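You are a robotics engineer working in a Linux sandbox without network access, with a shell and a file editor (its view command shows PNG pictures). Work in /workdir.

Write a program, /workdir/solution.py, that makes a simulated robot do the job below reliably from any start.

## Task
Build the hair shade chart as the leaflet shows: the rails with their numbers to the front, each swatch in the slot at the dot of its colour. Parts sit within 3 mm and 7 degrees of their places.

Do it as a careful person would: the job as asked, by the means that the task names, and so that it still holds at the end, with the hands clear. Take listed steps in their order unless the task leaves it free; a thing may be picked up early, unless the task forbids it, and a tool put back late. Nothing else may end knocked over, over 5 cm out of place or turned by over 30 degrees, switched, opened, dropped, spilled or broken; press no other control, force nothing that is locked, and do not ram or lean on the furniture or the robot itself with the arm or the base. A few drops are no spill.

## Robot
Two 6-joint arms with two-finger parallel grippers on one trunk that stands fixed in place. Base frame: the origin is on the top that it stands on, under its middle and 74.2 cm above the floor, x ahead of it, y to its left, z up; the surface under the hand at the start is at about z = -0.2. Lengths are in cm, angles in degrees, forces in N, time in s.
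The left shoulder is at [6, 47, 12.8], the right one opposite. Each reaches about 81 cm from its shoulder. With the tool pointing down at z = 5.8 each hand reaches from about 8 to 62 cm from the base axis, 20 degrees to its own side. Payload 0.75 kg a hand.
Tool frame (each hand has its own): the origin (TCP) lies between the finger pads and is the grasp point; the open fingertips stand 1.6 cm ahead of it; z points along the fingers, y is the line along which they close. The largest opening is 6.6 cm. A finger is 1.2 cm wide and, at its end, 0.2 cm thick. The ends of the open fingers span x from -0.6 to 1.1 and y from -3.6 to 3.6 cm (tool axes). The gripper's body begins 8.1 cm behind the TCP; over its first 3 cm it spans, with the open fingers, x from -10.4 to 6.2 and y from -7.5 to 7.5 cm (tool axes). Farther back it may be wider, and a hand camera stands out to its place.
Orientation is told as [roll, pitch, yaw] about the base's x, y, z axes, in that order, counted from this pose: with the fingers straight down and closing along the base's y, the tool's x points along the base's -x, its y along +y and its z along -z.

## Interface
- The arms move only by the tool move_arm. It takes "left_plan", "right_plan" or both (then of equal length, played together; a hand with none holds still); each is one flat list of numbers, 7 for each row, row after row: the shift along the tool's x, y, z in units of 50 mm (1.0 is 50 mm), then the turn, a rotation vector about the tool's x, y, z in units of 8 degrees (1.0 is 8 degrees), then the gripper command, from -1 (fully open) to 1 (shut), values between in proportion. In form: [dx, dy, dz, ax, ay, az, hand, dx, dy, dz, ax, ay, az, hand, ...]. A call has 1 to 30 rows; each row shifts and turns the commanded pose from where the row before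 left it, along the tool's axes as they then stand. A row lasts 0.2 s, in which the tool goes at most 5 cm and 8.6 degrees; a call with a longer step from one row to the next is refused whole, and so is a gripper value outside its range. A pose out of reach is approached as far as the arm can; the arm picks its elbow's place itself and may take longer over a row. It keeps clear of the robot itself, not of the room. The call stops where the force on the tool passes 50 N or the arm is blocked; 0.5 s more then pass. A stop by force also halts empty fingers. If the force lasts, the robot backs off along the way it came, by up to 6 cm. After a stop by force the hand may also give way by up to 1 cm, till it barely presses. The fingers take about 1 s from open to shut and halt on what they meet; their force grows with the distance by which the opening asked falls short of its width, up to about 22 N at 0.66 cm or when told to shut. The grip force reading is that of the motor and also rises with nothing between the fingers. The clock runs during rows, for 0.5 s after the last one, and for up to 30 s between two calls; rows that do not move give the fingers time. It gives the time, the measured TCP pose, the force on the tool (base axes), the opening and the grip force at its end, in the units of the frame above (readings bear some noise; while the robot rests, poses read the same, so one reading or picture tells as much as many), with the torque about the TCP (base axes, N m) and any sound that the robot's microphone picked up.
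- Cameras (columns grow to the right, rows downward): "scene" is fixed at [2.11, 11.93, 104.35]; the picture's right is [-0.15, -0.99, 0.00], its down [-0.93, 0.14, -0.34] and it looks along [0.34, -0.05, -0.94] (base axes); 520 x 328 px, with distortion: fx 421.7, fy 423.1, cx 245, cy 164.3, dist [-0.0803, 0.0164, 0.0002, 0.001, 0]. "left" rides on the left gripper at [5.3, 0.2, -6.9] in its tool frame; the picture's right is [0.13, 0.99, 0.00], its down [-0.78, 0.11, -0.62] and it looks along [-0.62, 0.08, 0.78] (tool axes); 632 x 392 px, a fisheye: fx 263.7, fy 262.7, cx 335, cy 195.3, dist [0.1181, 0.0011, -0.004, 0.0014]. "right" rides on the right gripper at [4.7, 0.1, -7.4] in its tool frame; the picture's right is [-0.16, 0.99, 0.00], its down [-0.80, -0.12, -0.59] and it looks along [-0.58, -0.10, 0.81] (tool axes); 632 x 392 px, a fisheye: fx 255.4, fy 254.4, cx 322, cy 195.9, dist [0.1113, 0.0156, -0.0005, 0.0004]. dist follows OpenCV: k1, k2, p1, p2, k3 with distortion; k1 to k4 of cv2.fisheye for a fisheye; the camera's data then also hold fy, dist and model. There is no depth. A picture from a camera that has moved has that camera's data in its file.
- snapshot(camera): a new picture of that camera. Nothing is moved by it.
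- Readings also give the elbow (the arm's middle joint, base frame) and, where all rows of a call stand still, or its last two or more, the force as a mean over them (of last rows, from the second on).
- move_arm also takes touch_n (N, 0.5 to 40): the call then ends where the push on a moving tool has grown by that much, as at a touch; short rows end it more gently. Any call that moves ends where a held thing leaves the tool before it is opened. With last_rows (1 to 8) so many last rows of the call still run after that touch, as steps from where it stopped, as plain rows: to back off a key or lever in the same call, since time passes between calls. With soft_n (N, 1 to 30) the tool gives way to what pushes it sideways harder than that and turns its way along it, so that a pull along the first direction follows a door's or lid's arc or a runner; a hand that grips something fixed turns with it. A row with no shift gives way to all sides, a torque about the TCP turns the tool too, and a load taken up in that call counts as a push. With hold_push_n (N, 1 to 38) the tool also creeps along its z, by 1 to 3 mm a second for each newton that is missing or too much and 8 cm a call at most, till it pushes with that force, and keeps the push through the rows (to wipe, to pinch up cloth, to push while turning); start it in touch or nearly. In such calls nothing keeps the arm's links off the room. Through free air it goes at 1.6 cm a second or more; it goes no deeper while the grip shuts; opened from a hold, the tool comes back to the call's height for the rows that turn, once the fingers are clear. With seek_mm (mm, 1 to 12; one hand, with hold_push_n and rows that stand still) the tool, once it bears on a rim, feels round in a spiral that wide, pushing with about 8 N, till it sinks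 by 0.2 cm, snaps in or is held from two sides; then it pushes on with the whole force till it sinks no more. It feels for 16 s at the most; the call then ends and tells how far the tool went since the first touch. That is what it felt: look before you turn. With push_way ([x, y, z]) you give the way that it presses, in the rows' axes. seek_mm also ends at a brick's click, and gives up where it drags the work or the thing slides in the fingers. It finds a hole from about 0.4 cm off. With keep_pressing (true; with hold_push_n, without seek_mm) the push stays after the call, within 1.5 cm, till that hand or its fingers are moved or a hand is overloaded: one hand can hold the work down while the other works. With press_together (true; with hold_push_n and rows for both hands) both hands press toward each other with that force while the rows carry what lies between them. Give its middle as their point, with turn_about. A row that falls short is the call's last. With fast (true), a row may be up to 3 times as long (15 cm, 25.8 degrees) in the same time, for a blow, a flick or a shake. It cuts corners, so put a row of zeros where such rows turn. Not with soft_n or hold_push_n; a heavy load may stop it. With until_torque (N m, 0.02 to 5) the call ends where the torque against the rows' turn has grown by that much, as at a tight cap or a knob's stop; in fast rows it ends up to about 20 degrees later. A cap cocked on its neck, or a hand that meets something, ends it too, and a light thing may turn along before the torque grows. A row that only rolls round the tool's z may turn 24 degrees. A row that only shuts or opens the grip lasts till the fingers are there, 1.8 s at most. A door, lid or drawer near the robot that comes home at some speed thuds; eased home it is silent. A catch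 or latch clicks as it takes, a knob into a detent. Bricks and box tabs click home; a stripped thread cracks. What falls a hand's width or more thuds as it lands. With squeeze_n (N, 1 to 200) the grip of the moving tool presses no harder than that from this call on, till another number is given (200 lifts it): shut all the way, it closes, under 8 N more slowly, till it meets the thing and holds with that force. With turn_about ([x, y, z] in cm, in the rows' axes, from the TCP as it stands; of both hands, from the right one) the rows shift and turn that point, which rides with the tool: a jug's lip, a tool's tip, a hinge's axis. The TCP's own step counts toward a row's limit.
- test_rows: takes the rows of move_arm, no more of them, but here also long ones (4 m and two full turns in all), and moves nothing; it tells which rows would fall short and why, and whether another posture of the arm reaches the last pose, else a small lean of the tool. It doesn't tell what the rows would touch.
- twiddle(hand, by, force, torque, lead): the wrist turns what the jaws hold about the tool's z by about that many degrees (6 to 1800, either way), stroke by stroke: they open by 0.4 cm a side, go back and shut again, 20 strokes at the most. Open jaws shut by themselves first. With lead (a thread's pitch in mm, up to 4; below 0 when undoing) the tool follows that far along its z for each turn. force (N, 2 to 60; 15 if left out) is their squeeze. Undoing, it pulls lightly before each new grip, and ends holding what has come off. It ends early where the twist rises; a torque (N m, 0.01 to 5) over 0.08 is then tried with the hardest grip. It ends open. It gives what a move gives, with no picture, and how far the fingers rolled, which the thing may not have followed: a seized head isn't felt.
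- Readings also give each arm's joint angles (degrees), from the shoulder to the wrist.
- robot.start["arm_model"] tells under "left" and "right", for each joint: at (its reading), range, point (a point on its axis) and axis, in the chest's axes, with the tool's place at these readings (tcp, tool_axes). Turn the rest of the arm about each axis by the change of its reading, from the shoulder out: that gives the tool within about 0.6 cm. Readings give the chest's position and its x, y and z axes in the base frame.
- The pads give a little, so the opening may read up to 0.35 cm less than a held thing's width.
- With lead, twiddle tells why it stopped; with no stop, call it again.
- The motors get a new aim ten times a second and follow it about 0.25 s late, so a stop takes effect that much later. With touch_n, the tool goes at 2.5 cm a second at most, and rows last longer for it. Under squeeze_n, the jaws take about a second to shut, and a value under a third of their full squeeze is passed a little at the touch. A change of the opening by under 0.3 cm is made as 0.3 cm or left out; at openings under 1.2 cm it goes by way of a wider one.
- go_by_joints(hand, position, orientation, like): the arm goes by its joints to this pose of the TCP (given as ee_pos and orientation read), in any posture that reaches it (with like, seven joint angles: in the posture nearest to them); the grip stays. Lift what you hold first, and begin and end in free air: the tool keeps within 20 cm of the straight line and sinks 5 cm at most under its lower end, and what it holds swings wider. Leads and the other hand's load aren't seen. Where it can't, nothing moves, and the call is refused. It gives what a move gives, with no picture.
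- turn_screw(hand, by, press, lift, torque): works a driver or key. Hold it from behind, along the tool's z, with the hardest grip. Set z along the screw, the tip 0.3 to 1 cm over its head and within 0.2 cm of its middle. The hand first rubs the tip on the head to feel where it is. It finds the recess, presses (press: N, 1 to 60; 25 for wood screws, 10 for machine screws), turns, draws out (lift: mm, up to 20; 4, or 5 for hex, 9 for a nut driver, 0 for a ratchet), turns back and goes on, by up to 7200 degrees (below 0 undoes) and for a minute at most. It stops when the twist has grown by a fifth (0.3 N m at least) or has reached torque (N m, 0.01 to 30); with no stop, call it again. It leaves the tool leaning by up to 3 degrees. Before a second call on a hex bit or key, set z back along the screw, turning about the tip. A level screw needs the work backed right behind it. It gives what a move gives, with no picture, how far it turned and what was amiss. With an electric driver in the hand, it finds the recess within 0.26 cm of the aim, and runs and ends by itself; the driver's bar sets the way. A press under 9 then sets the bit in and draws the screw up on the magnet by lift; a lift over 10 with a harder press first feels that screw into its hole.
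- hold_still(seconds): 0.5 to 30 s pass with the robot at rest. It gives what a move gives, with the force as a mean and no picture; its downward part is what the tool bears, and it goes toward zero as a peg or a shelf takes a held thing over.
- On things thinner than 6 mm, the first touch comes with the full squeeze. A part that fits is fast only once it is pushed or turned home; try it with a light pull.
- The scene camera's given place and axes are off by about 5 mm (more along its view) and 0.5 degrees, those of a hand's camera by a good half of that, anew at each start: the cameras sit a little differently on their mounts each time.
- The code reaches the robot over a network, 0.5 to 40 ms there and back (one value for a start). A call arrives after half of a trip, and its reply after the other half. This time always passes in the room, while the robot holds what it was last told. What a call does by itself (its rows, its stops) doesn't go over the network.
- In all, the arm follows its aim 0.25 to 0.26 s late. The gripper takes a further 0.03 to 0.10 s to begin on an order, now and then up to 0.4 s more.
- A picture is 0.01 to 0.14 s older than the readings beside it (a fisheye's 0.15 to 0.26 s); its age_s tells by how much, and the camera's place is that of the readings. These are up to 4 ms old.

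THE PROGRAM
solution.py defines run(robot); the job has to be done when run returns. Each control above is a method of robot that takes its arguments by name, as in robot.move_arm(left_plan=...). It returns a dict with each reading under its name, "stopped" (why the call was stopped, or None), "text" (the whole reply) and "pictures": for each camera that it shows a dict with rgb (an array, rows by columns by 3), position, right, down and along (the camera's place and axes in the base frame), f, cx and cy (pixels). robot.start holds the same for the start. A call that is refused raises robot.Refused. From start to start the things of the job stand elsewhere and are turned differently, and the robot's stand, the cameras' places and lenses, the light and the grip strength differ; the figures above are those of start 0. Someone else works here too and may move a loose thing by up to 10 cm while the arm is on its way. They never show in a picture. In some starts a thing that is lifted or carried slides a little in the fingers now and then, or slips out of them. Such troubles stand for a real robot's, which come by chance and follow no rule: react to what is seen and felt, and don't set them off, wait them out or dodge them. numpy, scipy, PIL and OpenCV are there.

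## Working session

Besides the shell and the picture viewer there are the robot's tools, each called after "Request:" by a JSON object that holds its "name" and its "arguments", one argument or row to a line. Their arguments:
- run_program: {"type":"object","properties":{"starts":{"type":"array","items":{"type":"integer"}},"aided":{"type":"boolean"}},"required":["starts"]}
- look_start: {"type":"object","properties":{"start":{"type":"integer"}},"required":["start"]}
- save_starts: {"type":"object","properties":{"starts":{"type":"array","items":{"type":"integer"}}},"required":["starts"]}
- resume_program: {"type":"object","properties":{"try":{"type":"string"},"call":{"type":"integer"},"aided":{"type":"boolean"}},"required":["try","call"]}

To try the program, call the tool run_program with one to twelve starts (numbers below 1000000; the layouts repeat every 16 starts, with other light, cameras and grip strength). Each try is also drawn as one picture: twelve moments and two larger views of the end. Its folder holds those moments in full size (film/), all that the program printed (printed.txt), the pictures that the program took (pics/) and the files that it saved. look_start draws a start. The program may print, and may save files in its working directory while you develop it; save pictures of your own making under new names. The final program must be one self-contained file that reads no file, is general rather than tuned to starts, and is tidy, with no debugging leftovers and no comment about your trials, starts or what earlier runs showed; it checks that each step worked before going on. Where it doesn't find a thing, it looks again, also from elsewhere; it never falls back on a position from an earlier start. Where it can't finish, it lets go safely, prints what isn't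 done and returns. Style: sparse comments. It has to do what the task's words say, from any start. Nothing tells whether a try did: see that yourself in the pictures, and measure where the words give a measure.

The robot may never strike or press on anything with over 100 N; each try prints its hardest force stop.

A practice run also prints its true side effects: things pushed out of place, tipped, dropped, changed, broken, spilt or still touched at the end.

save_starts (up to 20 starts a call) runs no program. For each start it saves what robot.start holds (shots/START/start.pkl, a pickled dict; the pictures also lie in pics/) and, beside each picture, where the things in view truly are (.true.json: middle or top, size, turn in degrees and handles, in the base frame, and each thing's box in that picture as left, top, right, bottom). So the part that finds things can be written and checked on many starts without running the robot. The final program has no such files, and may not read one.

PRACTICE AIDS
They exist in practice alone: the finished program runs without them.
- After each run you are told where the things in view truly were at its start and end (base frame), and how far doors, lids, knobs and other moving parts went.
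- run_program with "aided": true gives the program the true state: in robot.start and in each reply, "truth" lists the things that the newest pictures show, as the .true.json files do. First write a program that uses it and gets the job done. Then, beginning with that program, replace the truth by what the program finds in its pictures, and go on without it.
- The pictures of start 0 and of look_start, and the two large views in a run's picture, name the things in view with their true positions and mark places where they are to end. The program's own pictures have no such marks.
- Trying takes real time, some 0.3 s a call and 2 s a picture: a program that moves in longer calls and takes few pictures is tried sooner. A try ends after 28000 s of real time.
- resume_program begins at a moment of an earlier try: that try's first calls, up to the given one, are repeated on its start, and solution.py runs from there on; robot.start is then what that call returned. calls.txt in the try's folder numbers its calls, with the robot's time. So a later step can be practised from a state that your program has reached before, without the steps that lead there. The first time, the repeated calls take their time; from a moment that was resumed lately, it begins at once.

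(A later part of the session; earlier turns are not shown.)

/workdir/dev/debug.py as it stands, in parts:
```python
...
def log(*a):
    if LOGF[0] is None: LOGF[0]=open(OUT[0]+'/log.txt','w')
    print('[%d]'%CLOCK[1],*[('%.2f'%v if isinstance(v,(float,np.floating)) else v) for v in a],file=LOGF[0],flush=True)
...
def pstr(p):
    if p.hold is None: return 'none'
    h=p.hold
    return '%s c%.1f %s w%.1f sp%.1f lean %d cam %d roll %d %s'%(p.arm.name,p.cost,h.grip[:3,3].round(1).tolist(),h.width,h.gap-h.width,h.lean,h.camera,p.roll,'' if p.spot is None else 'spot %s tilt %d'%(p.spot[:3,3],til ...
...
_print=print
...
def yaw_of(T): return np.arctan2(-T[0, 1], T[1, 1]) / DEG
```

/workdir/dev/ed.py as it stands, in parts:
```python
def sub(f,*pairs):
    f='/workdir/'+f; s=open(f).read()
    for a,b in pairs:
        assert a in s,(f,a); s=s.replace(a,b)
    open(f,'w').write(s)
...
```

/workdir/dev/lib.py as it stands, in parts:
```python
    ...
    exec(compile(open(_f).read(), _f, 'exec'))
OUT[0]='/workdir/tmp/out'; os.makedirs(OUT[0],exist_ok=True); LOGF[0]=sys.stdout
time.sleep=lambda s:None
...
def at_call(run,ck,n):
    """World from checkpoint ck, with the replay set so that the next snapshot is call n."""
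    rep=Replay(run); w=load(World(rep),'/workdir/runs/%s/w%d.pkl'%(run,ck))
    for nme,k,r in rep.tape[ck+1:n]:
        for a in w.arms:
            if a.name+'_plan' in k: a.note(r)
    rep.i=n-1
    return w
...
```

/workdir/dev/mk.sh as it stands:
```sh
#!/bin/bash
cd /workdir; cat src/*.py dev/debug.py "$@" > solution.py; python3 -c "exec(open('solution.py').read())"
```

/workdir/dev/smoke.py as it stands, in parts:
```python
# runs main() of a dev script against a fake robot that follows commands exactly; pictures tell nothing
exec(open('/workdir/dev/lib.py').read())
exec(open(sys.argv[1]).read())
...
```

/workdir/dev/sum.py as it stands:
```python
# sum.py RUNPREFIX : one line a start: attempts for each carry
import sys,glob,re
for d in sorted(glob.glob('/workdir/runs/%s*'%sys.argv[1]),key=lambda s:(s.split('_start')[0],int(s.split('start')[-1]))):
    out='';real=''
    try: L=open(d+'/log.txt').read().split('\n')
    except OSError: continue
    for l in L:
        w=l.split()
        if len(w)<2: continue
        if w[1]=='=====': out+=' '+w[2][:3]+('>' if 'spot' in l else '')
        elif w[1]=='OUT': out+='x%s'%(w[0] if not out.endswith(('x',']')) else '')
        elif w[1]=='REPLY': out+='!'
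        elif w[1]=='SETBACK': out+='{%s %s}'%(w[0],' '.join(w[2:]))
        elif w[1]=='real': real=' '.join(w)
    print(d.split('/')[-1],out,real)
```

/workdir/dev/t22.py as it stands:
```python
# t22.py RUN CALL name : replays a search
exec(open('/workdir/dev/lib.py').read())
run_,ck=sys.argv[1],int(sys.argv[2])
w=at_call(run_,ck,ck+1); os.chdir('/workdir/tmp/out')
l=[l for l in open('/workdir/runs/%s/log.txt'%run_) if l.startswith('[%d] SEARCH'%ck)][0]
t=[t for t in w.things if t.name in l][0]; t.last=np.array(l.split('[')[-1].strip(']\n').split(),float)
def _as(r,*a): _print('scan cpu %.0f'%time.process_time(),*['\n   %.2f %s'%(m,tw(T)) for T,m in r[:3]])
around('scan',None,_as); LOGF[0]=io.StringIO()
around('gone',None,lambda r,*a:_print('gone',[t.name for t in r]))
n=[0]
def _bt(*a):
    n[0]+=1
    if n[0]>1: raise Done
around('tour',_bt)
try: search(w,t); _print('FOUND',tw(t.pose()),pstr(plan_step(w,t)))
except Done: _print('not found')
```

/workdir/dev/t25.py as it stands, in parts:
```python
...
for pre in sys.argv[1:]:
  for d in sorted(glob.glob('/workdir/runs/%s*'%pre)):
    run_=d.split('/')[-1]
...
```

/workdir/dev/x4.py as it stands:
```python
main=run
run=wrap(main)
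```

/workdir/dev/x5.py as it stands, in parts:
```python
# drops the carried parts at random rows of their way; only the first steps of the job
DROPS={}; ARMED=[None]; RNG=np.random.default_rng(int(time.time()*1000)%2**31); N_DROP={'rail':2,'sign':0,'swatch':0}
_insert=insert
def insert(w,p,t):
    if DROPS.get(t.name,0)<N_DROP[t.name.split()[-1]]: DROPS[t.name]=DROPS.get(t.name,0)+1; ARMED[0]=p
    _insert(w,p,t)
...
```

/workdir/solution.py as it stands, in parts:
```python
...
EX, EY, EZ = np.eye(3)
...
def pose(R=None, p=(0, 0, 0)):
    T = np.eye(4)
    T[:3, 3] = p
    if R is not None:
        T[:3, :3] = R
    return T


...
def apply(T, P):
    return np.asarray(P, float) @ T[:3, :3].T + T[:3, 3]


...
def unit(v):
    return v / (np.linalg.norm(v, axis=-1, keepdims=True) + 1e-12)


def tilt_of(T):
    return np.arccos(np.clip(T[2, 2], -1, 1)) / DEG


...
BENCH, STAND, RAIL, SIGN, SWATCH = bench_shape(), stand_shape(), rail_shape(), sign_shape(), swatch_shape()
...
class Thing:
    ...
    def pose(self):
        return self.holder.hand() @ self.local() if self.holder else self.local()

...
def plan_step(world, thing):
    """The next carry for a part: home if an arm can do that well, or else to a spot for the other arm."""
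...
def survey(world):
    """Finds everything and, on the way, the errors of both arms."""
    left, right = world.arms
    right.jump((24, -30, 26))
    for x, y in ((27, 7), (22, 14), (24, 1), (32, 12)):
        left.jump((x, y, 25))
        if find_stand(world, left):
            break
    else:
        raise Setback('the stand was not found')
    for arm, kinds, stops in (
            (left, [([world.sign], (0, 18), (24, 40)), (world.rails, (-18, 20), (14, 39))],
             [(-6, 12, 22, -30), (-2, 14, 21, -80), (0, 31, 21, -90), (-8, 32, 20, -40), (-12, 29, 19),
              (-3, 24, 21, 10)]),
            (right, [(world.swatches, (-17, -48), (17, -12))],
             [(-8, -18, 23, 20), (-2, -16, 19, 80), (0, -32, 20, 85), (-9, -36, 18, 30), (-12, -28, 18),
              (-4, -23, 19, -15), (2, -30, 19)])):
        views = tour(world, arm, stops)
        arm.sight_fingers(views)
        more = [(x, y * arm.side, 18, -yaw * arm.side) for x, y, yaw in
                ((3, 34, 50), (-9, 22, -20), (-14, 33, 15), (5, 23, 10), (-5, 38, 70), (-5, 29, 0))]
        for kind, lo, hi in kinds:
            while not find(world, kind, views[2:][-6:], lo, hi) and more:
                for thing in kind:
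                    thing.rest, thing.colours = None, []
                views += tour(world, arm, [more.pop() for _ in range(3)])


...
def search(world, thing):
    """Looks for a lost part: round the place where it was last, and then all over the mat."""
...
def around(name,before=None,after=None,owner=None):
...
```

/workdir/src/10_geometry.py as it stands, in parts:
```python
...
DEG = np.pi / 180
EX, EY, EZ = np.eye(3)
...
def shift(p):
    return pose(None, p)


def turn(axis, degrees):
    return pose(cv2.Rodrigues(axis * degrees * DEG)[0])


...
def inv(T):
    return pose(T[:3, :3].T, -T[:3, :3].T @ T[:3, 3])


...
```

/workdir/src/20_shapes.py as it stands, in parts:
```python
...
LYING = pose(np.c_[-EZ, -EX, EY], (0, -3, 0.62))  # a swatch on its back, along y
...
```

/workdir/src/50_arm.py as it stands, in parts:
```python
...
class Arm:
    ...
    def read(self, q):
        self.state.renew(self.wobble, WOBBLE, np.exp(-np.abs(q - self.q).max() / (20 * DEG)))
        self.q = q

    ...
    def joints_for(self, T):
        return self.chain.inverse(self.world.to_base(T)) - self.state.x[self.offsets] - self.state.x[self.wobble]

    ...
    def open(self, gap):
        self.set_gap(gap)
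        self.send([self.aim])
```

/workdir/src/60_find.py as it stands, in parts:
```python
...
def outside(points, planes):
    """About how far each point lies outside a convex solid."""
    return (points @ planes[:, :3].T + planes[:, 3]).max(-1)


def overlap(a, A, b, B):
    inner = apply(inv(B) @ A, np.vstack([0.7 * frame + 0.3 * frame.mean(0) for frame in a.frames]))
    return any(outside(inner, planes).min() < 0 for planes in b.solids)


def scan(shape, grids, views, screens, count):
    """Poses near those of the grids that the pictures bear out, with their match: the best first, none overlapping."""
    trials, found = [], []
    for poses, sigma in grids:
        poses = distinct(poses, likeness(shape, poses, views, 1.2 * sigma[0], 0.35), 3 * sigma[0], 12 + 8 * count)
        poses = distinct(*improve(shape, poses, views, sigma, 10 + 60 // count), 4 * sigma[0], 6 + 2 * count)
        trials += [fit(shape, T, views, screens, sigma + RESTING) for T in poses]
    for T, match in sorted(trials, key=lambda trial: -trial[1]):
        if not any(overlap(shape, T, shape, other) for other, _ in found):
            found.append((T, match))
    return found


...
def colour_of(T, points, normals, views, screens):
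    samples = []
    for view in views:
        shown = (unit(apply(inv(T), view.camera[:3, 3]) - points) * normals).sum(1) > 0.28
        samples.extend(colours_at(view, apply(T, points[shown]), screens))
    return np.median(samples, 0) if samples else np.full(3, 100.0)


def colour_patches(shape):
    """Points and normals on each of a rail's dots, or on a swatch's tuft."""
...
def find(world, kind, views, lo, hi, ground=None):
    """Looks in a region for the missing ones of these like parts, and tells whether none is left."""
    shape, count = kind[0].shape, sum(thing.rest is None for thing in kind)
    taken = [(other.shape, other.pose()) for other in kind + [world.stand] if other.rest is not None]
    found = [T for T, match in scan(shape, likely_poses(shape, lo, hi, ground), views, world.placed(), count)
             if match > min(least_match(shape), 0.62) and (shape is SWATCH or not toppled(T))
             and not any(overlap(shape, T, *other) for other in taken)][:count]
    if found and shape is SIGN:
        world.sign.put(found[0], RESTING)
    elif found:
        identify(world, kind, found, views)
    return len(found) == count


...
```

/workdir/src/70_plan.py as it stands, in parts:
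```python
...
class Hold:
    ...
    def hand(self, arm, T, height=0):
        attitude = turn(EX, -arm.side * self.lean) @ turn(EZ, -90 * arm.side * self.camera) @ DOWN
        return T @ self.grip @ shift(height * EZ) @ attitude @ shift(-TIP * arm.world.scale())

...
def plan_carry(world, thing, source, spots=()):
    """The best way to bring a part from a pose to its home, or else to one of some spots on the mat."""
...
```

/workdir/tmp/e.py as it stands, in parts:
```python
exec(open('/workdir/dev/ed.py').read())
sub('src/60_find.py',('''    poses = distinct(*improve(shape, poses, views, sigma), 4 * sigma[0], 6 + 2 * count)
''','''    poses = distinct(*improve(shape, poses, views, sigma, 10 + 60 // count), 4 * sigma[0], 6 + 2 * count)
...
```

```bash
cd /workdir && python3 - <<'EOF'
exec(open('dev/ed.py').read())
sub('src/60_find.py',("""    for poses, sigma in grids:
""","""    for poses, sigma in grids:
        for T in (T for other, T in screens if other is shape):
            poses = poses[outside((inv(T) @ poses)[:, :3] @ (*shape.frames[0].mean(0), 1), shape.solids[0]) > 0.3]
"""))
EOF
sed -e "s/N_DROP={'rail':2,'sign':0,'swatch':0}/N_DROP={'rail':0,'sign':0,'swatch':1}/" -e '/^def fill/d' -e '/^def inspect/d' -e 's/DROPS\[t.name\]=DROPS.get(t.name,0)+1; ARMED\[0\]=p/DROPS[t.name]=DROPS.get(t.name,0)+1; ARMED[0]=p if RNG.random()<.45 else None/' dev/x5.py > dev/x8.py
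cat > dev/t26.py <<'EOF'
# planning for lying swatches in some layouts
exec(open('/workdir/dev/lib.py').read())
for run_ in sys.argv[1:]:
    ck=[int(l[1:l.index(']')]) for l in open('/workdir/runs/%s/log.txt'%run_) if '===== beige' in l][0]
    w=at_call(run_,ck,ck+1); t=[t for t in w.things if 'beige' in t.name][0]; spot=shift((-11.5,-2,0))
    for yaw in range(0,360,45):
        t0=time.time(); p=plan_carry(w,t,spot@turn(EZ,yaw)@LYING,[spot@turn(EZ,y) for y in (0,40,-40)])
        _print(run_,yaw,pstr(p)[:62],p.hold and (round(yaw_of(p.spot)),(p.arm.joints_for(p.hold.hand(p.arm,spot@turn(EZ,yaw)@LYING))/DEG)[3:].round().tolist(),(p.arm.joints_for(p.hold.hand(p.arm,p.spot))/DEG)[3:].round().tolist()),'%.1f'%(time.time()-t0))
EOF
export OMP_NUM_THREADS=1; python3 dev/t22.py 027_start149 295; python3 dev/t26.py 027_start149 027_start148 024_start144;  python3 dev/smoke.py dev/x4.py 008_start1 | tail -1
```

```text
gone []
scan cpu 8 
   0.85 [  2.27 -21.42   1.67 -92.57  49.28  91.50] 
   0.79 [  8.82 -23.86   0.00  -0.13   0.10  -1.07] 
   0.65 [ -8.70 -16.90   0.51  64.36  68.95 -71.57]
FOUND [  2.27 -21.42   1.67 -92.57  49.28  91.50] right c1.7 [0.2, 0.0, 1.5] w1.8 sp0.7 lean 28 cam -1 roll 0 spot [-11.50  -5.00   0.62] tilt 90
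027_start149 0 left c109.9 [0.1, 0.0, 1.5] w1.8 sp1.3 lean 42 cam 1 roll 0 sp (0, [-76.0, 22.0, 99.0], [58.0, 57.0, 56.0]) 0.1
027_start149 45 none None 0.1
027_start149 90 right c-0.2 [0.1, 0.0, 1.5] w1.8 sp1.3 lean -42 cam 1 roll 0 s (0, [-42.0, 71.0, -70.0], [-48.0, 75.0, 113.0]) 0.1
027_start149 135 right c-0.2 [0.1, 0.0, 1.5] w1.8 sp1.3 lean -42 cam 1 roll 0 s (0, [-59.0, 30.0, -88.0], [-48.0, 75.0, 113.0]) 0.1
027_start149 180 left c-0.1 [0.1, 0.0, 1.5] w1.8 sp1.3 lean 42 cam 1 roll 0 spo (0, [15.0, 115.0, -160.0], [58.0, 57.0, 56.0]) 0.1
027_start149 225 right c99.3 [0.1, 0.0, 1.5] w1.8 sp1.3 lean -42 cam -1 roll 0  (0, [54.0, 55.0, -101.0], [-48.0, 75.0, -66.0]) 0.1
027_start149 270 right c151.0 [0.1, 0.0, 1.5] w1.8 sp1.3 lean -42 cam -1 roll 0 (0, [40.0, 97.0, -117.0], [-48.0, 75.0, -66.0]) 0.1
027_start149 315 left c208.3 [0.1, 0.0, 1.5] w1.8 sp1.3 lean 42 cam -1 roll 0 s (0, [-50.0, 59.0, -66.0], [58.0, 57.0, -123.0]) 0.1
027_start148 0 right c181.5 [0.1, 0.0, 1.5] w1.8 sp1.3 lean -42 cam 1 roll 0  (0, [-15.0, 115.0, -23.0], [-60.0, 57.0, 122.0]) 0.1
027_start148 45 right c-0.2 [0.1, 0.0, 1.5] w1.8 sp1.3 lean -42 cam 1 roll 0 s (0, [-34.0, 87.0, -48.0], [-60.0, 57.0, 122.0]) 0.1
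027_start148 90 right c-0.2 [0.1, 0.0, 1.5] w1.8 sp1.3 lean -42 cam 1 roll 0 s (0, [-54.0, 53.0, -64.0], [-60.0, 57.0, 122.0]) 0.1
027_start148 135 none None 0.1
027_start148 180 right c0.4 [0.1, 0.0, 1.5] w1.8 sp0.7 lean -42 cam -1 roll 0 s (0, [77.0, 28.0, -104.0], [-60.0, 57.0, -56.0]) 0.1
027_start148 225 right c40.0 [0.1, 0.0, 1.5] w1.8 sp1.3 lean -42 cam -1 roll 0  (0, [50.0, 64.0, -117.0], [-60.0, 57.0, -56.0]) 0.1
027_start148 270 right c215.3 [0.1, 0.0, 1.5] w1.8 sp1.3 lean -42 cam -1 roll 0 (0, [32.0, 97.0, -136.0], [-60.0, 57.0, -56.0]) 0.1
027_start148 315 left c217.9 [0.1, 0.0, 1.5] w1.8 sp1.3 lean 42 cam 1 roll 0 sp (0, [-49.0, 48.0, 97.0], [51.0, 79.0, 65.0]) 0.1
024_start144 0 none None 0.1
024_start144 45 left c-0.2 [0.1, 0.0, 1.5] w1.8 sp1.3 lean 42 cam 1 roll 0 spo (0, [79.0, 22.0, -111.0], [53.0, 63.0, 51.0]) 0.1
024_start144 90 right c-0.2 [0.1, 0.0, 1.5] w1.8 sp1.3 lean -42 cam 1 roll 0 s (0, [-47.0, 66.0, -77.0], [-54.0, 69.0, 108.0]) 0.1
024_start144 135 right c-0.2 [0.1, 0.0, 1.5] w1.8 sp1.3 lean -42 cam 1 roll 0 s (0, [-53.0, 24.0, -106.0], [-54.0, 69.0, 108.0]) 0.1
024_start144 180 right c-0.1 [0.1, 0.0, 1.5] w1.8 sp1.3 lean -42 cam 1 roll 0 s (0, [51.0, 26.0, 111.0], [-54.0, 69.0, 108.0]) 0.0
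024_start144 225 right c88.3 [0.1, 0.0, 1.5] w1.8 sp1.3 lean -42 cam -1 roll 0  (0, [44.0, 69.0, -95.0], [-54.0, 69.0, -71.0]) 0.1
024_start144 270 left c164.4 [0.1, 0.0, 1.5] w1.8 sp1.3 lean 42 cam 1 roll 0 sp (0, [-36.0, 83.0, 132.0], [53.0, 63.0, 51.0]) 0.1
024_start144 315 left c201.0 [0.1, 0.0, 1.5] w1.8 sp1.3 lean 42 cam -1 roll 0 s (0, [-57.0, 51.0, -64.0], [53.0, 63.0, -128.0]) 0.1
The chart is complete.
```

```bash
cd /workdir && cat > dev/t27.py <<'EOF'
# t27.py PREFIX : replays the first round of all swatch searches; candidates with colours
exec(open('/workdir/dev/lib.py').read())
os.chdir('/workdir/tmp/out'); LOGF[0]=io.StringIO(); n=[0]; CUR=[]
def _as(r,shape,grids,views,screens,count):
    w,t=CUR; k=0
    for T,m in r:
        if any(overlap(shape,T,o.shape,o.pose()) for o in w.swatches+[w.stand] if o.rest is not None) or k>=3: continue
        k+=1; P=np.array(list(product((-.587,.587),(-.6,0,.6),(.4,1,1.4))))
        _print('   %.2f'%m,apply(T,(0,0,1.5)),'tilt %3d'%tilt_of(T),'foot',colour_of(T,P,unit(P*EX),views,screens).astype(int),'tuft',colour_of(T,*colour_patches(shape)[0],views,screens).astype(int),'bench' if overlap(shape,T,BENCH,np.eye(4)) else '')
around('scan',None,_as)
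around('gone',None,lambda r,*a:r and _print('gone',[t.name for t in r]))
def _bt(*a):
    n[0]+=1
    if n[0]>1: raise Done
around('tour',_bt)
for d in sorted(glob.glob('/workdir/runs/%s*'%sys.argv[1])):
    for l in open(d+'/log.txt'):
        if 'SEARCH' in l and 'swatch' in l:
            run_,ck=d.split('/')[-1],int(l[1:l.index(']')]); n[0]=0
            if len(sys.argv)>2 and str(ck) not in sys.argv[2:]: continue
            w=at_call(run_,ck,ck+1); t=[t for t in w.things if t.name in l][0]; t.last=np.array(l.split('[')[-1].strip(']\n').split(),float); CUR[:]=w,t
            _print(run_,ck,t.name,t.last,np.array(t.colours).astype(int))
            try: search(w,t); _print('   ->',pstr(plan_step(w,t)))
            except Done: _print('   not found')
EOF
export OMP_NUM_THREADS=1; python3 dev/t27.py 027_start149; sed -i 's/if match > min(least_match(shape), 0.62) and/if match > (0.7 if toppled(T) else min(least_match(shape), 0.62)) and/' src/60_find.py; bash dev/mk.sh dev/x8.py; grep -n "RNG.random()<.45" solution.py | head -2
```

```text
027_start149 295 red swatch [ -0.20 -18.52] [[ 101   19   20]]
   0.85 [  1.46 -20.15   1.67] tilt  89 foot [ 245  231  231] tuft [ 135   43   45] 
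   0.51 [  3.93 -11.24   7.70] tilt  69 foot [ 167  178  196] tuft [ 132  141  155] 
   -> right c1.7 [0.2, 0.0, 1.5] w1.8 sp0.7 lean 28 cam -1 roll 0 spot [-11.50  -5.00   0.62] tilt 90
1799:    if DROPS.get(t.name,0)<N_DROP[t.name.split()[-1]]: DROPS[t.name]=DROPS.get(t.name,0)+1; ARMED[0]=p if RNG.random()<.45 else None
```

Request:
{"name": "run_program", "arguments": {
  "starts": [156,157,158,159],
  "aided": true
}}

```text
start 156: the simulator could not run this start; take another

start 157: the simulator could not run this start; take another

start 158: the simulator could not run this start; take another

start 159: the simulator could not run this start; take another
```

```bash
cd /workdir && sed -i "s/+('>' if 'spot' in l else '')/+('_' if 'tilt 9' in l or 'tilt 8' in l else '^' if 'w1.8' in l else '>' if 'spot' in l else '')/; s/' '.join(w\[2:\]))/' '.join(w[2:]).split('swatch: ')[-1][:60])/" dev/sum.py && python3 dev/sum.py 028
```

```text
028_start156  hea nat warx[106]xxxx{[145] warm rail: it does not go in} war coo pur blu{[238] injected} blu_ blu^!! blu tea gre gre red ora yel pin!{[457] injected} pin_{[474] the hand is blocked} pin_{[479] the hand is blocked} pin_{[484] the hand is blocked} pin_{[491] the hand is blocked} cre bla bro{[544] injected} bro_{[559] the brown swatch is not where it was} bro_{[606] the pink swatch is not where it was} bro_{[675] the brown swatch is not where it was} bro_{[693] the hand is blocked} bro_{[698] the brown swatch is not where it was} bro_!{[715] stopped in row 5 (left hand): the force on the tool changed } bro_{[720] the hand is blocked} bro_{[725] the hand is blocked} gol{[740] injected} gol_ gol^!! gol 
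028_start157  hea nat war coo pur> pur{[163] injected} pur_{[213] the purple swatch is not where it was} pur_{[228] the purple swatch is not where it was} pur_{[245] the purple swatch is not where it was} pur_{[260] the purple swatch is not where it was} pur_{[277] the purple swatch is not where it was} pur_{[293] the purple swatch is not where it was} pur^{[309] the purple swatch is not where it was} blu{[335] injected} blu_ blu^ blu tea gre{[446] injected} gre_ gre^ gre gre{[530] injected} red ora{[586] injected} ora_ ora^ ora yelx[680] pin cre bla bro{[768] injected} bro^!{[785] stopped in row 12 (right hand): the force on the tool change} bro_{[790] the hand is blocked} bro_!{[795] stopped in row 6 (right hand): the force on the tool changed} bro_{[800] the hand is blocked} gol_ gol^ gol{[851] injected} 
028_start158  hea nat!{[76] natural rail: stopped in row 5 (left hand): the held thing l} nat war coo blu> blu{[186] injected} blu^ blu pur> pur tea gre{[317] injected} gre^ gre gre{[385] injected} gre red{[427] injected} red_{[446] the hand is blocked} red_{[453] the hand is blocked} red_{[460] the hand is blocked} red_{[467] the hand is blocked} ora yel{[499] injected} yel_ yel^ yel pin{[587] injected} pin_ pin^{[624] the pink swatch is not where it was} pin_{[646] the fingers missed it} pin_ pin^ pin cre_{[723] the cream swatch is not where it was} cre_{[743] the fingers missed it} cre_{[813] the cream swatch is not where it was} cre_{[828] the cream swatch is not where it was}! bla 
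028_start159  heax[54] nat war coo pur{[177] injected} pur_{[193] the green swatch is not where it was} pur_ pur^ pur blu tea gre_{[369] the fingers missed it} gre{[417] the black swatch is not where it was} gre red{[451] the cream swatch is not where it was} red{[466] the cream swatch is not where it was} red{[490] injected} red ora yel pin cre{[592] injected} cre_ cre^ cre bla_ bla^ bla bro gol{[758] injected} gol_ gol^ gol 
```

```bash
cd /workdir; free -m; uptime; ls runs | tail -5; for d in runs/028_*; do ls -l --time-style=full-iso $d/log.txt | cut -c30-; tail -1 $d/log.txt | cut -c1-120; ls $d | grep -v "^v\|^w" | tr '\n' ' '; echo; done; dmesg 2>/dev/null | tail -5; df -h /workdir /tmp | tail -2; du -sh runs
```

```text
               total        used        free      shared  buff/cache   available
Mem:            3984         336        3690          13         164        3648
Swap:              0           0           0
 20:04:32 up  9:16,  0 users,  load average: 0.02, 0.01, 0.12
027_start155
028_start156
028_start157
028_start158
028_start159
9 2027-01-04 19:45:06.723040386 +0000 runs/028_start156/log.txt
[800]   go [ 0.03  0.01 -0.06] [-0.8, -1.0, 1.6]
log.txt pics printed.txt solution.py tape.pkl 
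3 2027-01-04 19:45:07.907507517 +0000 runs/028_start157/log.txt
[855] look right stand 0.64
log.txt pics printed.txt solution.py tape.pkl 
3 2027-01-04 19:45:04.934555941 +0000 runs/028_start158/log.txt
[840] ===== black swatch right c0.4 [0.0, 0.0, 2.1] w1.2 sp1.0 lean 25 cam 1 roll 3 
log.txt pics printed.txt solution.py tape.pkl 
3 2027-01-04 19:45:03.039413055 +0000 runs/028_start159/log.txt
[805] ===== gold swatch right c-0.9 [0.0, 0.0, 2.1] w1.2 sp1.0 lean 10 cam 1 roll 0 
log.txt pics printed.txt solution.py tape.pkl 
/dev/vda        252G   13G   69G  16% /
/dev/vda        252G   13G   69G  16% /
11G	runs
```

```bash
cd /workdir && export OMP_NUM_THREADS=1; (timeout 560 python3 dev/t27.py 028_start156 > tmp/a156.txt 2>&1; timeout 200 python3 dev/t27.py 028_start158 > tmp/a158.txt 2>&1) & (timeout 280 python3 dev/t27.py 028_start157 > tmp/a157.txt 2>&1; timeout 280 python3 dev/t27.py 028_start159 > tmp/a159.txt 2>&1); wait; cut -c1-125 tmp/a156.txt | sed 's/  */ /g'
```

```text
028_start156 238 blue swatch [ 0.63 -3.84] [[ 22 41 131]]
 0.87 [-4.22 -3.24 3.83] tilt 91 foot [ 224 250 254] tuft [ 50 72 160] 
 -> right c8.6 [0.3, 0.0, 1.5] w1.8 sp0.7 lean 0 cam -1 roll 0 spot [-11.50 -5.00 0.62] tilt 90
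028_start156 457 pink swatch [ -1.34 -12.52] [[ 152 84 127]]
 0.85 [ 0.16 -15.71 0.63] tilt 89 foot [ 188 209 233] tuft [ 140 84 126] 
 0.68 [ 0.77 -18.49 0.70] tilt 97 foot [ 58 68 81] tuft [ 65 75 89] bench
 0.54 [ 3.88 -11.12 7.65] tilt 93 foot [ 142 186 229] tuft [ 120 157 196] 
 -> right c32.7 [0.3, 0.0, 1.5] w1.8 sp0.7 lean 0 cam -1 roll 0 spot [-11.50 -5.00 0.62] tilt 90
028_start156 544 brown swatch [ -3.05 -13.61] [[ 48 35 28]]
 0.64 [ 9.46 -26.39 0.20] tilt 79 foot [ 100 100 100] tuft [ 60 71 84] bench
 0.63 [ 2.43 -11.40 6.34] tilt 96 foot [ 18 23 32] tuft [ 86 101 110] 
 0.52 [ -2.79 -16.91 0.93] tilt 85 foot [ 200 222 245] tuft [ 50 40 36] 
 not found
028_start156 559 brown swatch [ 9.55 -20.02] [[ 57 67 80]]
 0.51 [ 0.70 -18.25 1.11] tilt 90 foot [ 55 65 78] tuft [ 57 67 80] bench
 0.26 [ 19.60 -21.35 1.54] tilt 0 foot [ 100 100 100] tuft [ 95 95 90] bench
 0.00 [ 22.68 -21.32 1.49] tilt 0 foot [ 100 100 100] tuft [ 100 100 100] 
 not found
028_start156 606 brown swatch [ -3.19 -15.47] [[ 47 37 34]]
 0.83 [ 0.20 -15.68 0.52] tilt 87 foot [ 197 219 243] tuft [ 138 80 121] 
 0.73 [ 8.95 -18.44 1.08] tilt 101 foot [ 49 57 64] tuft [ 60 72 85] bench
 0.63 [ 2.49 -11.34 6.18] tilt 89 foot [ 20 25 34] tuft [ 95 116 130] 
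 -> right c44.7 [0.2, 0.0, 1.5] w1.8 sp0.7 lean -28 cam -1 roll 0 spot [-11.50 -5.00 0.62] tilt 90
028_start156 675 brown swatch [ 11.74 40.10] [[ 44 55 61]]
 0.84 [ 11.86 38.59 0.27] tilt 89 foot [ 100 100 100] tuft [ 66 76 82] bench
 0.70 [ 11.88 31.31 0.17] tilt 88 foot [ 100 100 100] tuft [ 75 86 94] bench
 0.55 [ 13.09 38.53 1.59] tilt 74 foot [ 68 78 86] tuft [ 72 83 90] bench
 -> left c62.0 [0.2, 0.0, 1.5] w1.8 sp1.3 lean 14 cam -1 roll 0 spot [-9.38 -4.12 0.62] tilt 90
028_start156 698 brown swatch [ 13.03 39.18] [[ 101 116 124]]
 0.78 [ 11.80 28.57 0.54] tilt 103 foot [ 100 100 100] tuft [ 65 75 82] bench
 0.73 [ 11.63 33.78 0.78] tilt 97 foot [ 100 100 100] tuft [ 67 78 84] bench
 0.55 [ 11.47 34.65 2.54] tilt 107 foot [ 65 75 82] tuft [ 40 47 53] bench
 -> left c26.7 [0.3, 0.0, 1.5] w1.8 sp1.3 lean 0 cam -1 roll 0 spot [-8.50 -2.00 0.62] tilt 90
028_start156 740 gold swatch [ -2.65 -13.52] [[ 99 77 27]]
 0.82 [ -2.33 -16.98 1.10] tilt 93 foot [ 209 232 253] tuft [ 92 73 61] 
 0.75 [ -2.45 -25.99 0.58] tilt 100 foot [ 224 249 254] tuft [ 145 125 74] 
 0.61 [ 8.60 -18.47 1.10] tilt 99 foot [ 53 61 73] tuft [ 61 72 87] bench
 -> right c-0.8 [0.2, 0.0, 1.5] w1.8 sp1.3 lean 14 cam -1 roll 0 spot [-11.50 -5.00 0.62] tilt 90
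```

```bash
cd /workdir && cat tmp/a157.txt tmp/a158.txt tmp/a159.txt | cut -c1-125 | sed 's/  */ /g; s/\[ /[/g; s/ roll 0 spot.*//; s/028_start//; s/ swatch//' | grep -v "^ 0\.[0-4]" | cut -c1-90
```

```text
157 163 purple [5.64 8.21] [[48 17 71]]
 0.61 [11.70 19.52 0.50] tilt 81 foot [100 100 100] tuft [46 53 59] bench
 0.54 [5.87 4.93 6.98] tilt 78 foot [114 141 164] tuft [141 171 195] 
 0.50 [0.85 9.54 5.05] tilt 84 foot [222 198 211] tuft [188 164 177] 
 not found
157 213 purple [11.75 40.02] [[49 56 62]]
 0.85 [11.86 32.10 0.13] tilt 94 foot [100 100 100] tuft [63 72 77] bench
 0.77 [11.83 28.89 -0.03] tilt 88 foot [100 100 100] tuft [72 80 87] bench
 -> left c17.3 [0.2, 0.0, 1.5] w1.8 sp1.3 lean 14 cam 1
157 228 purple [11.69 26.64] [[69 77 84]]
 0.83 [11.86 38.59 0.17] tilt 95 foot [100 100 100] tuft [67 75 82] bench
 0.81 [11.81 23.59 0.40] tilt 94 foot [100 100 100] tuft [65 73 79] bench
 -> left c19.7 [0.2, 0.0, 1.5] w1.8 sp1.3 lean 28 cam -1
157 245 purple [11.80 26.22] [[65 75 80]]
 0.84 [11.86 28.86 0.17] tilt 93 foot [100 100 100] tuft [65 73 79] bench
 -> left c19.4 [0.3, 0.0, 1.5] w1.8 sp1.3 lean 0 cam 1
157 260 purple [11.81 28.04] [[60 69 75]]
 0.83 [11.80 38.59 0.30] tilt 93 foot [100 100 100] tuft [67 75 82] bench
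 0.82 [11.85 28.80 0.18] tilt 91 foot [100 100 100] tuft [59 67 73] bench
 -> left c27.7 [0.3, 0.0, 1.5] w1.8 sp1.3 lean 0 cam 1
157 277 purple [11.79 17.95] [[67 76 81]]
 0.84 [11.76 19.43 0.65] tilt 89 foot [100 100 100] tuft [59 66 73] bench
 0.74 [11.75 30.96 0.33] tilt 95 foot [100 100 100] tuft [70 79 85] bench
 -> none
157 293 purple [11.79 18.45] [[71 79 86]]
 0.78 [11.84 25.04 0.31] tilt 93 foot [100 100 100] tuft [61 69 76] bench
 0.69 [11.61 32.31 0.68] tilt 105 foot [38 44 50] tuft [78 87 94] bench
 -> left c20.5 [0.3, 0.0, 1.5] w1.8 sp1.3 lean 0 cam -1
157 309 purple [11.79 18.02] [[66 75 81]]
 0.81 [11.77 19.49 0.52] tilt 94 foot [100 100 100] tuft [62 70 76] bench
 -> left c35.6 [0.2, 0.0, 1.5] w1.8 sp1.3 lean 14 cam -1
157 335 blue [2.93 0.14] [[18 32 96]]
 0.83 [-0.95 2.78 6.55] tilt 128 foot [195 183 187] tuft [30 41 99] 
 -> left c-1.3 [0.3, 0.0, 1.5] w1.8 sp1.3 lean 0 cam 1
157 446 green [2.35 -19.58] [[29 83 24]]
gone ['gold']
 0.88 [7.21 -19.71 1.59] tilt 90 foot [208 195 199] tuft [138 102 62] 
 0.83 [4.73 -22.73 1.00] tilt 77 foot [196 184 187] tuft [59 109 52] 
 0.58 [-0.98 -11.06 5.28] tilt 107 foot [234 191 198] tuft [39 28 29] 
 -> right c20.6 [0.3, 0.0, 1.5] w1.8 sp0.7 lean 0 cam 1
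157 530 grey [5.37 -9.20] [[86 83 88]]
 0.64 [2.56 -17.74 1.12] tilt 87 foot [182 170 174] tuft [115 110 116] 
 0.60 [8.69 -18.34 0.63] tilt 93 foot [52 50 55] tuft [61 59 64] bench
 0.58 [1.05 -11.11 4.28] tilt 85 foot [100 100 100] tuft [225 173 180] 
 not found
157 586 orange [0.70 4.48] [[119 43 16]]
 0.81 [-7.61 0.73 3.30] tilt 124 foot [205 222 228] tuft [154 81 54] 
 0.66 [6.03 11.23 6.41] tilt 88 foot [100 100 100] tuft [95 110 131] 
 0.54 [-4.13 11.17 2.87] tilt 90 foot [223 219 192] tuft [200 193 165] 
 -> right c0.3 [0.2, 0.0, 1.5] w1.8 sp1.3 lean -28 cam -1
157 768 brown [-2.53 -13.79] [[51 31 22]]
 0.75 [-4.24 -14.08 0.66] tilt 97 foot [172 160 163] tuft [82 55 46] 
 0.55 [9.23 -22.92 0.49] tilt 83 foot [54 52 57] tuft [58 56 61] bench
 0.51 [-0.03 -18.49 0.82] tilt 86 foot [58 57 62] tuft [59 57 63] bench
 -> right c52.9 [0.1, 0.0, 1.5] w1.8 sp0.7 lean -42 cam -1
157 851 gold [-4.39 0.41] [[138 102 62]]
Traceback (most recent call last):
 File "/workdir/dev/t27.py", line 23, in <module>
 try: search(w,t); _print(' ->',pstr(plan_step(w,t)))
 ~~~~~~^^^^^
 File "/workdir/dev/debug.py", line 65, in g
 r=f(*a,**k)
 File "/workdir/src/75_look.py", line 82, in search
 views = tour(world, arm, stops)
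 File "/workdir/dev/debug.py", line 65, in g
 r=f(*a,**k)
 File "/workdir/src/75_look.py", line 24, in tour
 views.append(world.look(arm, (world.stand, SHOVED, world.stand.pose())))
 ~~~~~~~~~~^^^^^^^^^^^^^^^^^^^^^^^^^^^^^^^^^^^^^^^^^^^^^^^^
 File "/workdir/dev/debug.py", line 33, in _dlook
 t=time.process_time(); v=_look(s,arm,*d); n=CLOCK[1]
 ~~~~~^^^^^^^^^^
 File "/workdir/src/40_world.py", line 159, in look
 view = arm.snapshot()
 File "/workdir/src/50_arm.py", line 112, in snapshot
 view = View(self.robot.snapshot(camera=self.name)['pictures'][self.name])
 ~~~~~~~~~~~~~~~~~~~^^^^^^^^^^^^^^^^^^
 File "<string>", line 20, in f
IndexError: list index out of range
158 186 blue [-2.77 1.13] [[15 36 105]]
 0.78 [-10.67 0.34 0.68] tilt 94 foot [214 224 223] tuft [36 68 148] 
 -> right c-0.2 [0.1, 0.0, 1.5] w1.8 sp1.3 lean -42 cam -1
158 317 green [-2.39 -13.24] [[25 87 18]]
 0.79 [-4.68 -14.83 0.71] tilt 75 foot [189 199 196] tuft [50 128 41] 
 0.77 [5.94 -11.19 6.50] tilt 88 foot [100 100 100] tuft [127 157 172] 
 -> right c1.6 [0.1, 0.0, 1.5] w1.8 sp0.7 lean -42 cam 1
158 385 grey [8.24 -21.68] [[79 86 90]]
 0.84 [8.88 -23.85 1.50] tilt 0 foot [97 100 100] tuft [86 93 97] bench
 -> right c2.0 [0.0, 0.0, 4.6] w1.2 sp1.0 lean 10 cam 1 roll 7 
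158 427 red [0.33 -16.40] [[98 10 20]]
gone ['cream']
 0.85 [-2.58 -20.80 0.71] tilt 94 foot [205 215 213] tuft [129 41 52] 
 0.80 [9.27 -18.40 0.48] tilt 101 foot [46 47 50] tuft [111 119 122] bench
 0.56 [0.98 -17.68 1.52] tilt 0 foot [44 45 49] tuft [174 164 122] bench
 -> right c29.0 [0.2, 0.0, 1.5] w1.8 sp1.3 lean 28 cam 1
158 499 yellow [-0.54 -13.32] [[145 118 12]]
 0.50 [8.47 -26.34 1.41] tilt 90 foot [48 50 53] tuft [48 50 53] bench
 not found
158 587 pink [-2.55 -17.18] [[151 70 110]]
 0.75 [-7.41 -15.52 0.76] tilt 99 foot [218 228 226] tuft [178 92 136] 
 0.53 [0.48 -18.68 1.58] tilt 89 foot [207 217 216] tuft [55 60 63] 
 0.53 [-13.66 -32.34 1.50] tilt 0 foot [100 100 100] tuft [170 182 182] 
 -> right c18.9 [0.2, 0.0, 1.5] w1.8 sp0.7 lean 28 cam 1
158 624 pink [-11.58 -5.03] [[177 93 135]]
 0.76 [-9.87 2.04 0.29] tilt 88 foot [223 233 231] tuft [205 116 162] 
 0.62 [2.91 -10.94 6.39] tilt 86 foot [100 100 100] tuft [95 108 123] 
 0.53 [-3.06 -2.61 4.89] tilt 83 foot [25 23 24] tuft [146 116 118] 
 -> left c-0.7 [0.3, 0.0, 1.5] w1.8 sp0.7 lean 0 cam 1
158 646 pink [-10.01 0.35] [[190 116 150]]
 0.78 [-9.92 1.99 0.37] tilt 80 foot [218 228 226] tuft [197 116 155] 
 0.55 [-4.30 -9.45 3.19] tilt 92 foot [194 179 148] tuft [189 176 145] 
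 0.55 [-1.03 1.85 5.59] tilt 90 foot [179 153 162] tuft [196 168 176] 
 -> left c-0.1 [0.2, 0.0, 1.5] w1.8 sp0.7 lean 14 cam 1
158 723 cream [9.21 -16.83] [[110 120 122]]
gone ['gold']
 0.63 [8.63 -18.45 0.76] tilt 107 foot [48 53 56] tuft [60 68 69] bench
 not found
158 743 gold [7.95 -18.59] [[106 71 22]]
 0.56 [-0.08 -18.47 0.74] tilt 74 foot [194 202 200] tuft [126 120 89] bench
 0.50 [16.71 -15.65 0.19] tilt 93 foot [139 133 103] tuft [137 132 102] bench
 0.50 [8.47 -18.49 1.17] tilt 102 foot [51 56 58] tuft [61 65 69] bench
 not found
158 813 cream [11.79 28.99] [[38 39 39]]
 0.85 [11.80 26.54 0.38] tilt 97 foot [100 100 100] tuft [54 57 56] bench
 0.83 [11.75 19.47 0.53] tilt 92 foot [100 100 100] tuft [55 58 57] bench
 0.76 [11.75 38.57 0.51] tilt 92 foot [100 100 100] tuft [55 56 55] bench
 -> left c33.4 [0.2, 0.0, 1.5] w1.8 sp1.3 lean 28 cam 1
158 828 cream [11.80 28.98] [[56 58 57]]
 0.73 [11.74 23.61 -0.03] tilt 91 foot [100 100 100] tuft [96 99 97] bench
 0.72 [11.76 27.39 1.73] tilt 94 foot [75 78 78] tuft [51 54 53] bench
 -> left c64.2 [0.2, 0.0, 1.5] w1.8 sp1.3 lean -14 cam -1
159 177 purple [-0.66 -17.06] [[48 20 81]]
gone ['green']
 0.72 [3.75 -19.70 1.27] tilt 70 foot [143 138 144] tuft [81 46 114] 
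 0.50 [-4.10 -11.91 4.62] tilt 101 foot [215 186 162] tuft [209 178 154] 
 -> right c-0.6 [0.2, 0.0, 1.5] w1.8 sp1.3 lean -28 cam -1
159 193 green [6.00 -19.72] [[27 78 20]]
 not found
159 369 green [11.54 18.07] [[43 46 58]]
 not found
159 417 black [8.88 -23.86] [[13 13 15]]
 0.79 [7.83 -19.41 1.62] tilt 94 foot [200 191 199] tuft [70 117 62] 
 0.68 [8.73 -23.75 1.49] tilt 0 foot [112 108 114] tuft [19 19 22] bench
 -> right c2.9 [0.2, 0.0, 1.5] w1.8 sp1.3 lean 14 cam -1
159 451 cream [8.84 -38.29] [[132 115 92]]
 0.82 [8.88 -38.18 1.51] tilt 0 foot [112 108 116] tuft [155 135 108] bench
 0.66 [0.92 -38.91 0.92] tilt 80 foot [46 45 52] tuft [49 49 55] bench
 0.54 [-0.18 -35.76 0.15] tilt 79 foot [100 100 100] tuft [59 57 64] bench
 -> right c-0.3 [0.0, 0.0, 2.1] w1.2 sp1.0 lean 10 cam 1 roll 3 
159 466 cream [8.84 -38.31] [[156 136 109]]
 0.83 [8.87 -38.20 1.52] tilt 0 foot [112 110 114] tuft [146 128 104] bench
 0.63 [0.87 -38.76 0.66] tilt 96 foot [43 42 49] tuft [48 48 54] bench
 -> right c-0.3 [0.0, 0.0, 2.1] w1.2 sp1.0 lean 10 cam 1 roll 3 
159 490 red [-3.18 -13.94] [[101 17 31]]
 0.80 [-2.99 -14.15 1.48] tilt 0 foot [103 101 103] tuft [96 18 30] 
 0.65 [8.77 -23.79 1.52] tilt 0 foot [104 102 108] tuft [12 11 14] bench
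 0.58 [-0.14 -18.40 0.74] tilt 96 foot [57 56 63] tuft [62 61 69] bench
 -> right c0.1 [0.0, 0.0, 2.1] w1.2 sp1.0 lean 10 cam 1 roll 5 
159 592 cream [0.80 -8.37] [[146 128 104]]
 0.74 [-5.21 -11.82 3.85] tilt 94 foot [208 201 208] tuft [190 169 143] 
 0.53 [-3.18 -11.44 3.74] tilt 91 foot [117 100 92] tuft [106 89 74] 
 0.52 [7.57 -21.84 2.94] tilt 88 foot [46 48 54] tuft [50 50 56] 
 -> right c-0.2 [0.3, 0.0, 1.5] w1.8 sp1.3 lean 0 cam 1
159 758 gold [-2.75 -14.20] [[92 59 28]]
 0.79 [-5.03 -16.25 0.67] tilt 92 foot [197 188 196] tuft [128 91 55] 
 0.76 [9.03 -18.32 0.75] tilt 94 foot [54 55 61] tuft [51 50 56] bench
 0.62 [9.30 -26.20 0.40] tilt 82 foot [52 51 58] tuft [55 54 61] bench
 -> right c-0.1 [0.3, 0.0, 1.5] w1.8 sp0.7 lean 0 cam -1
```

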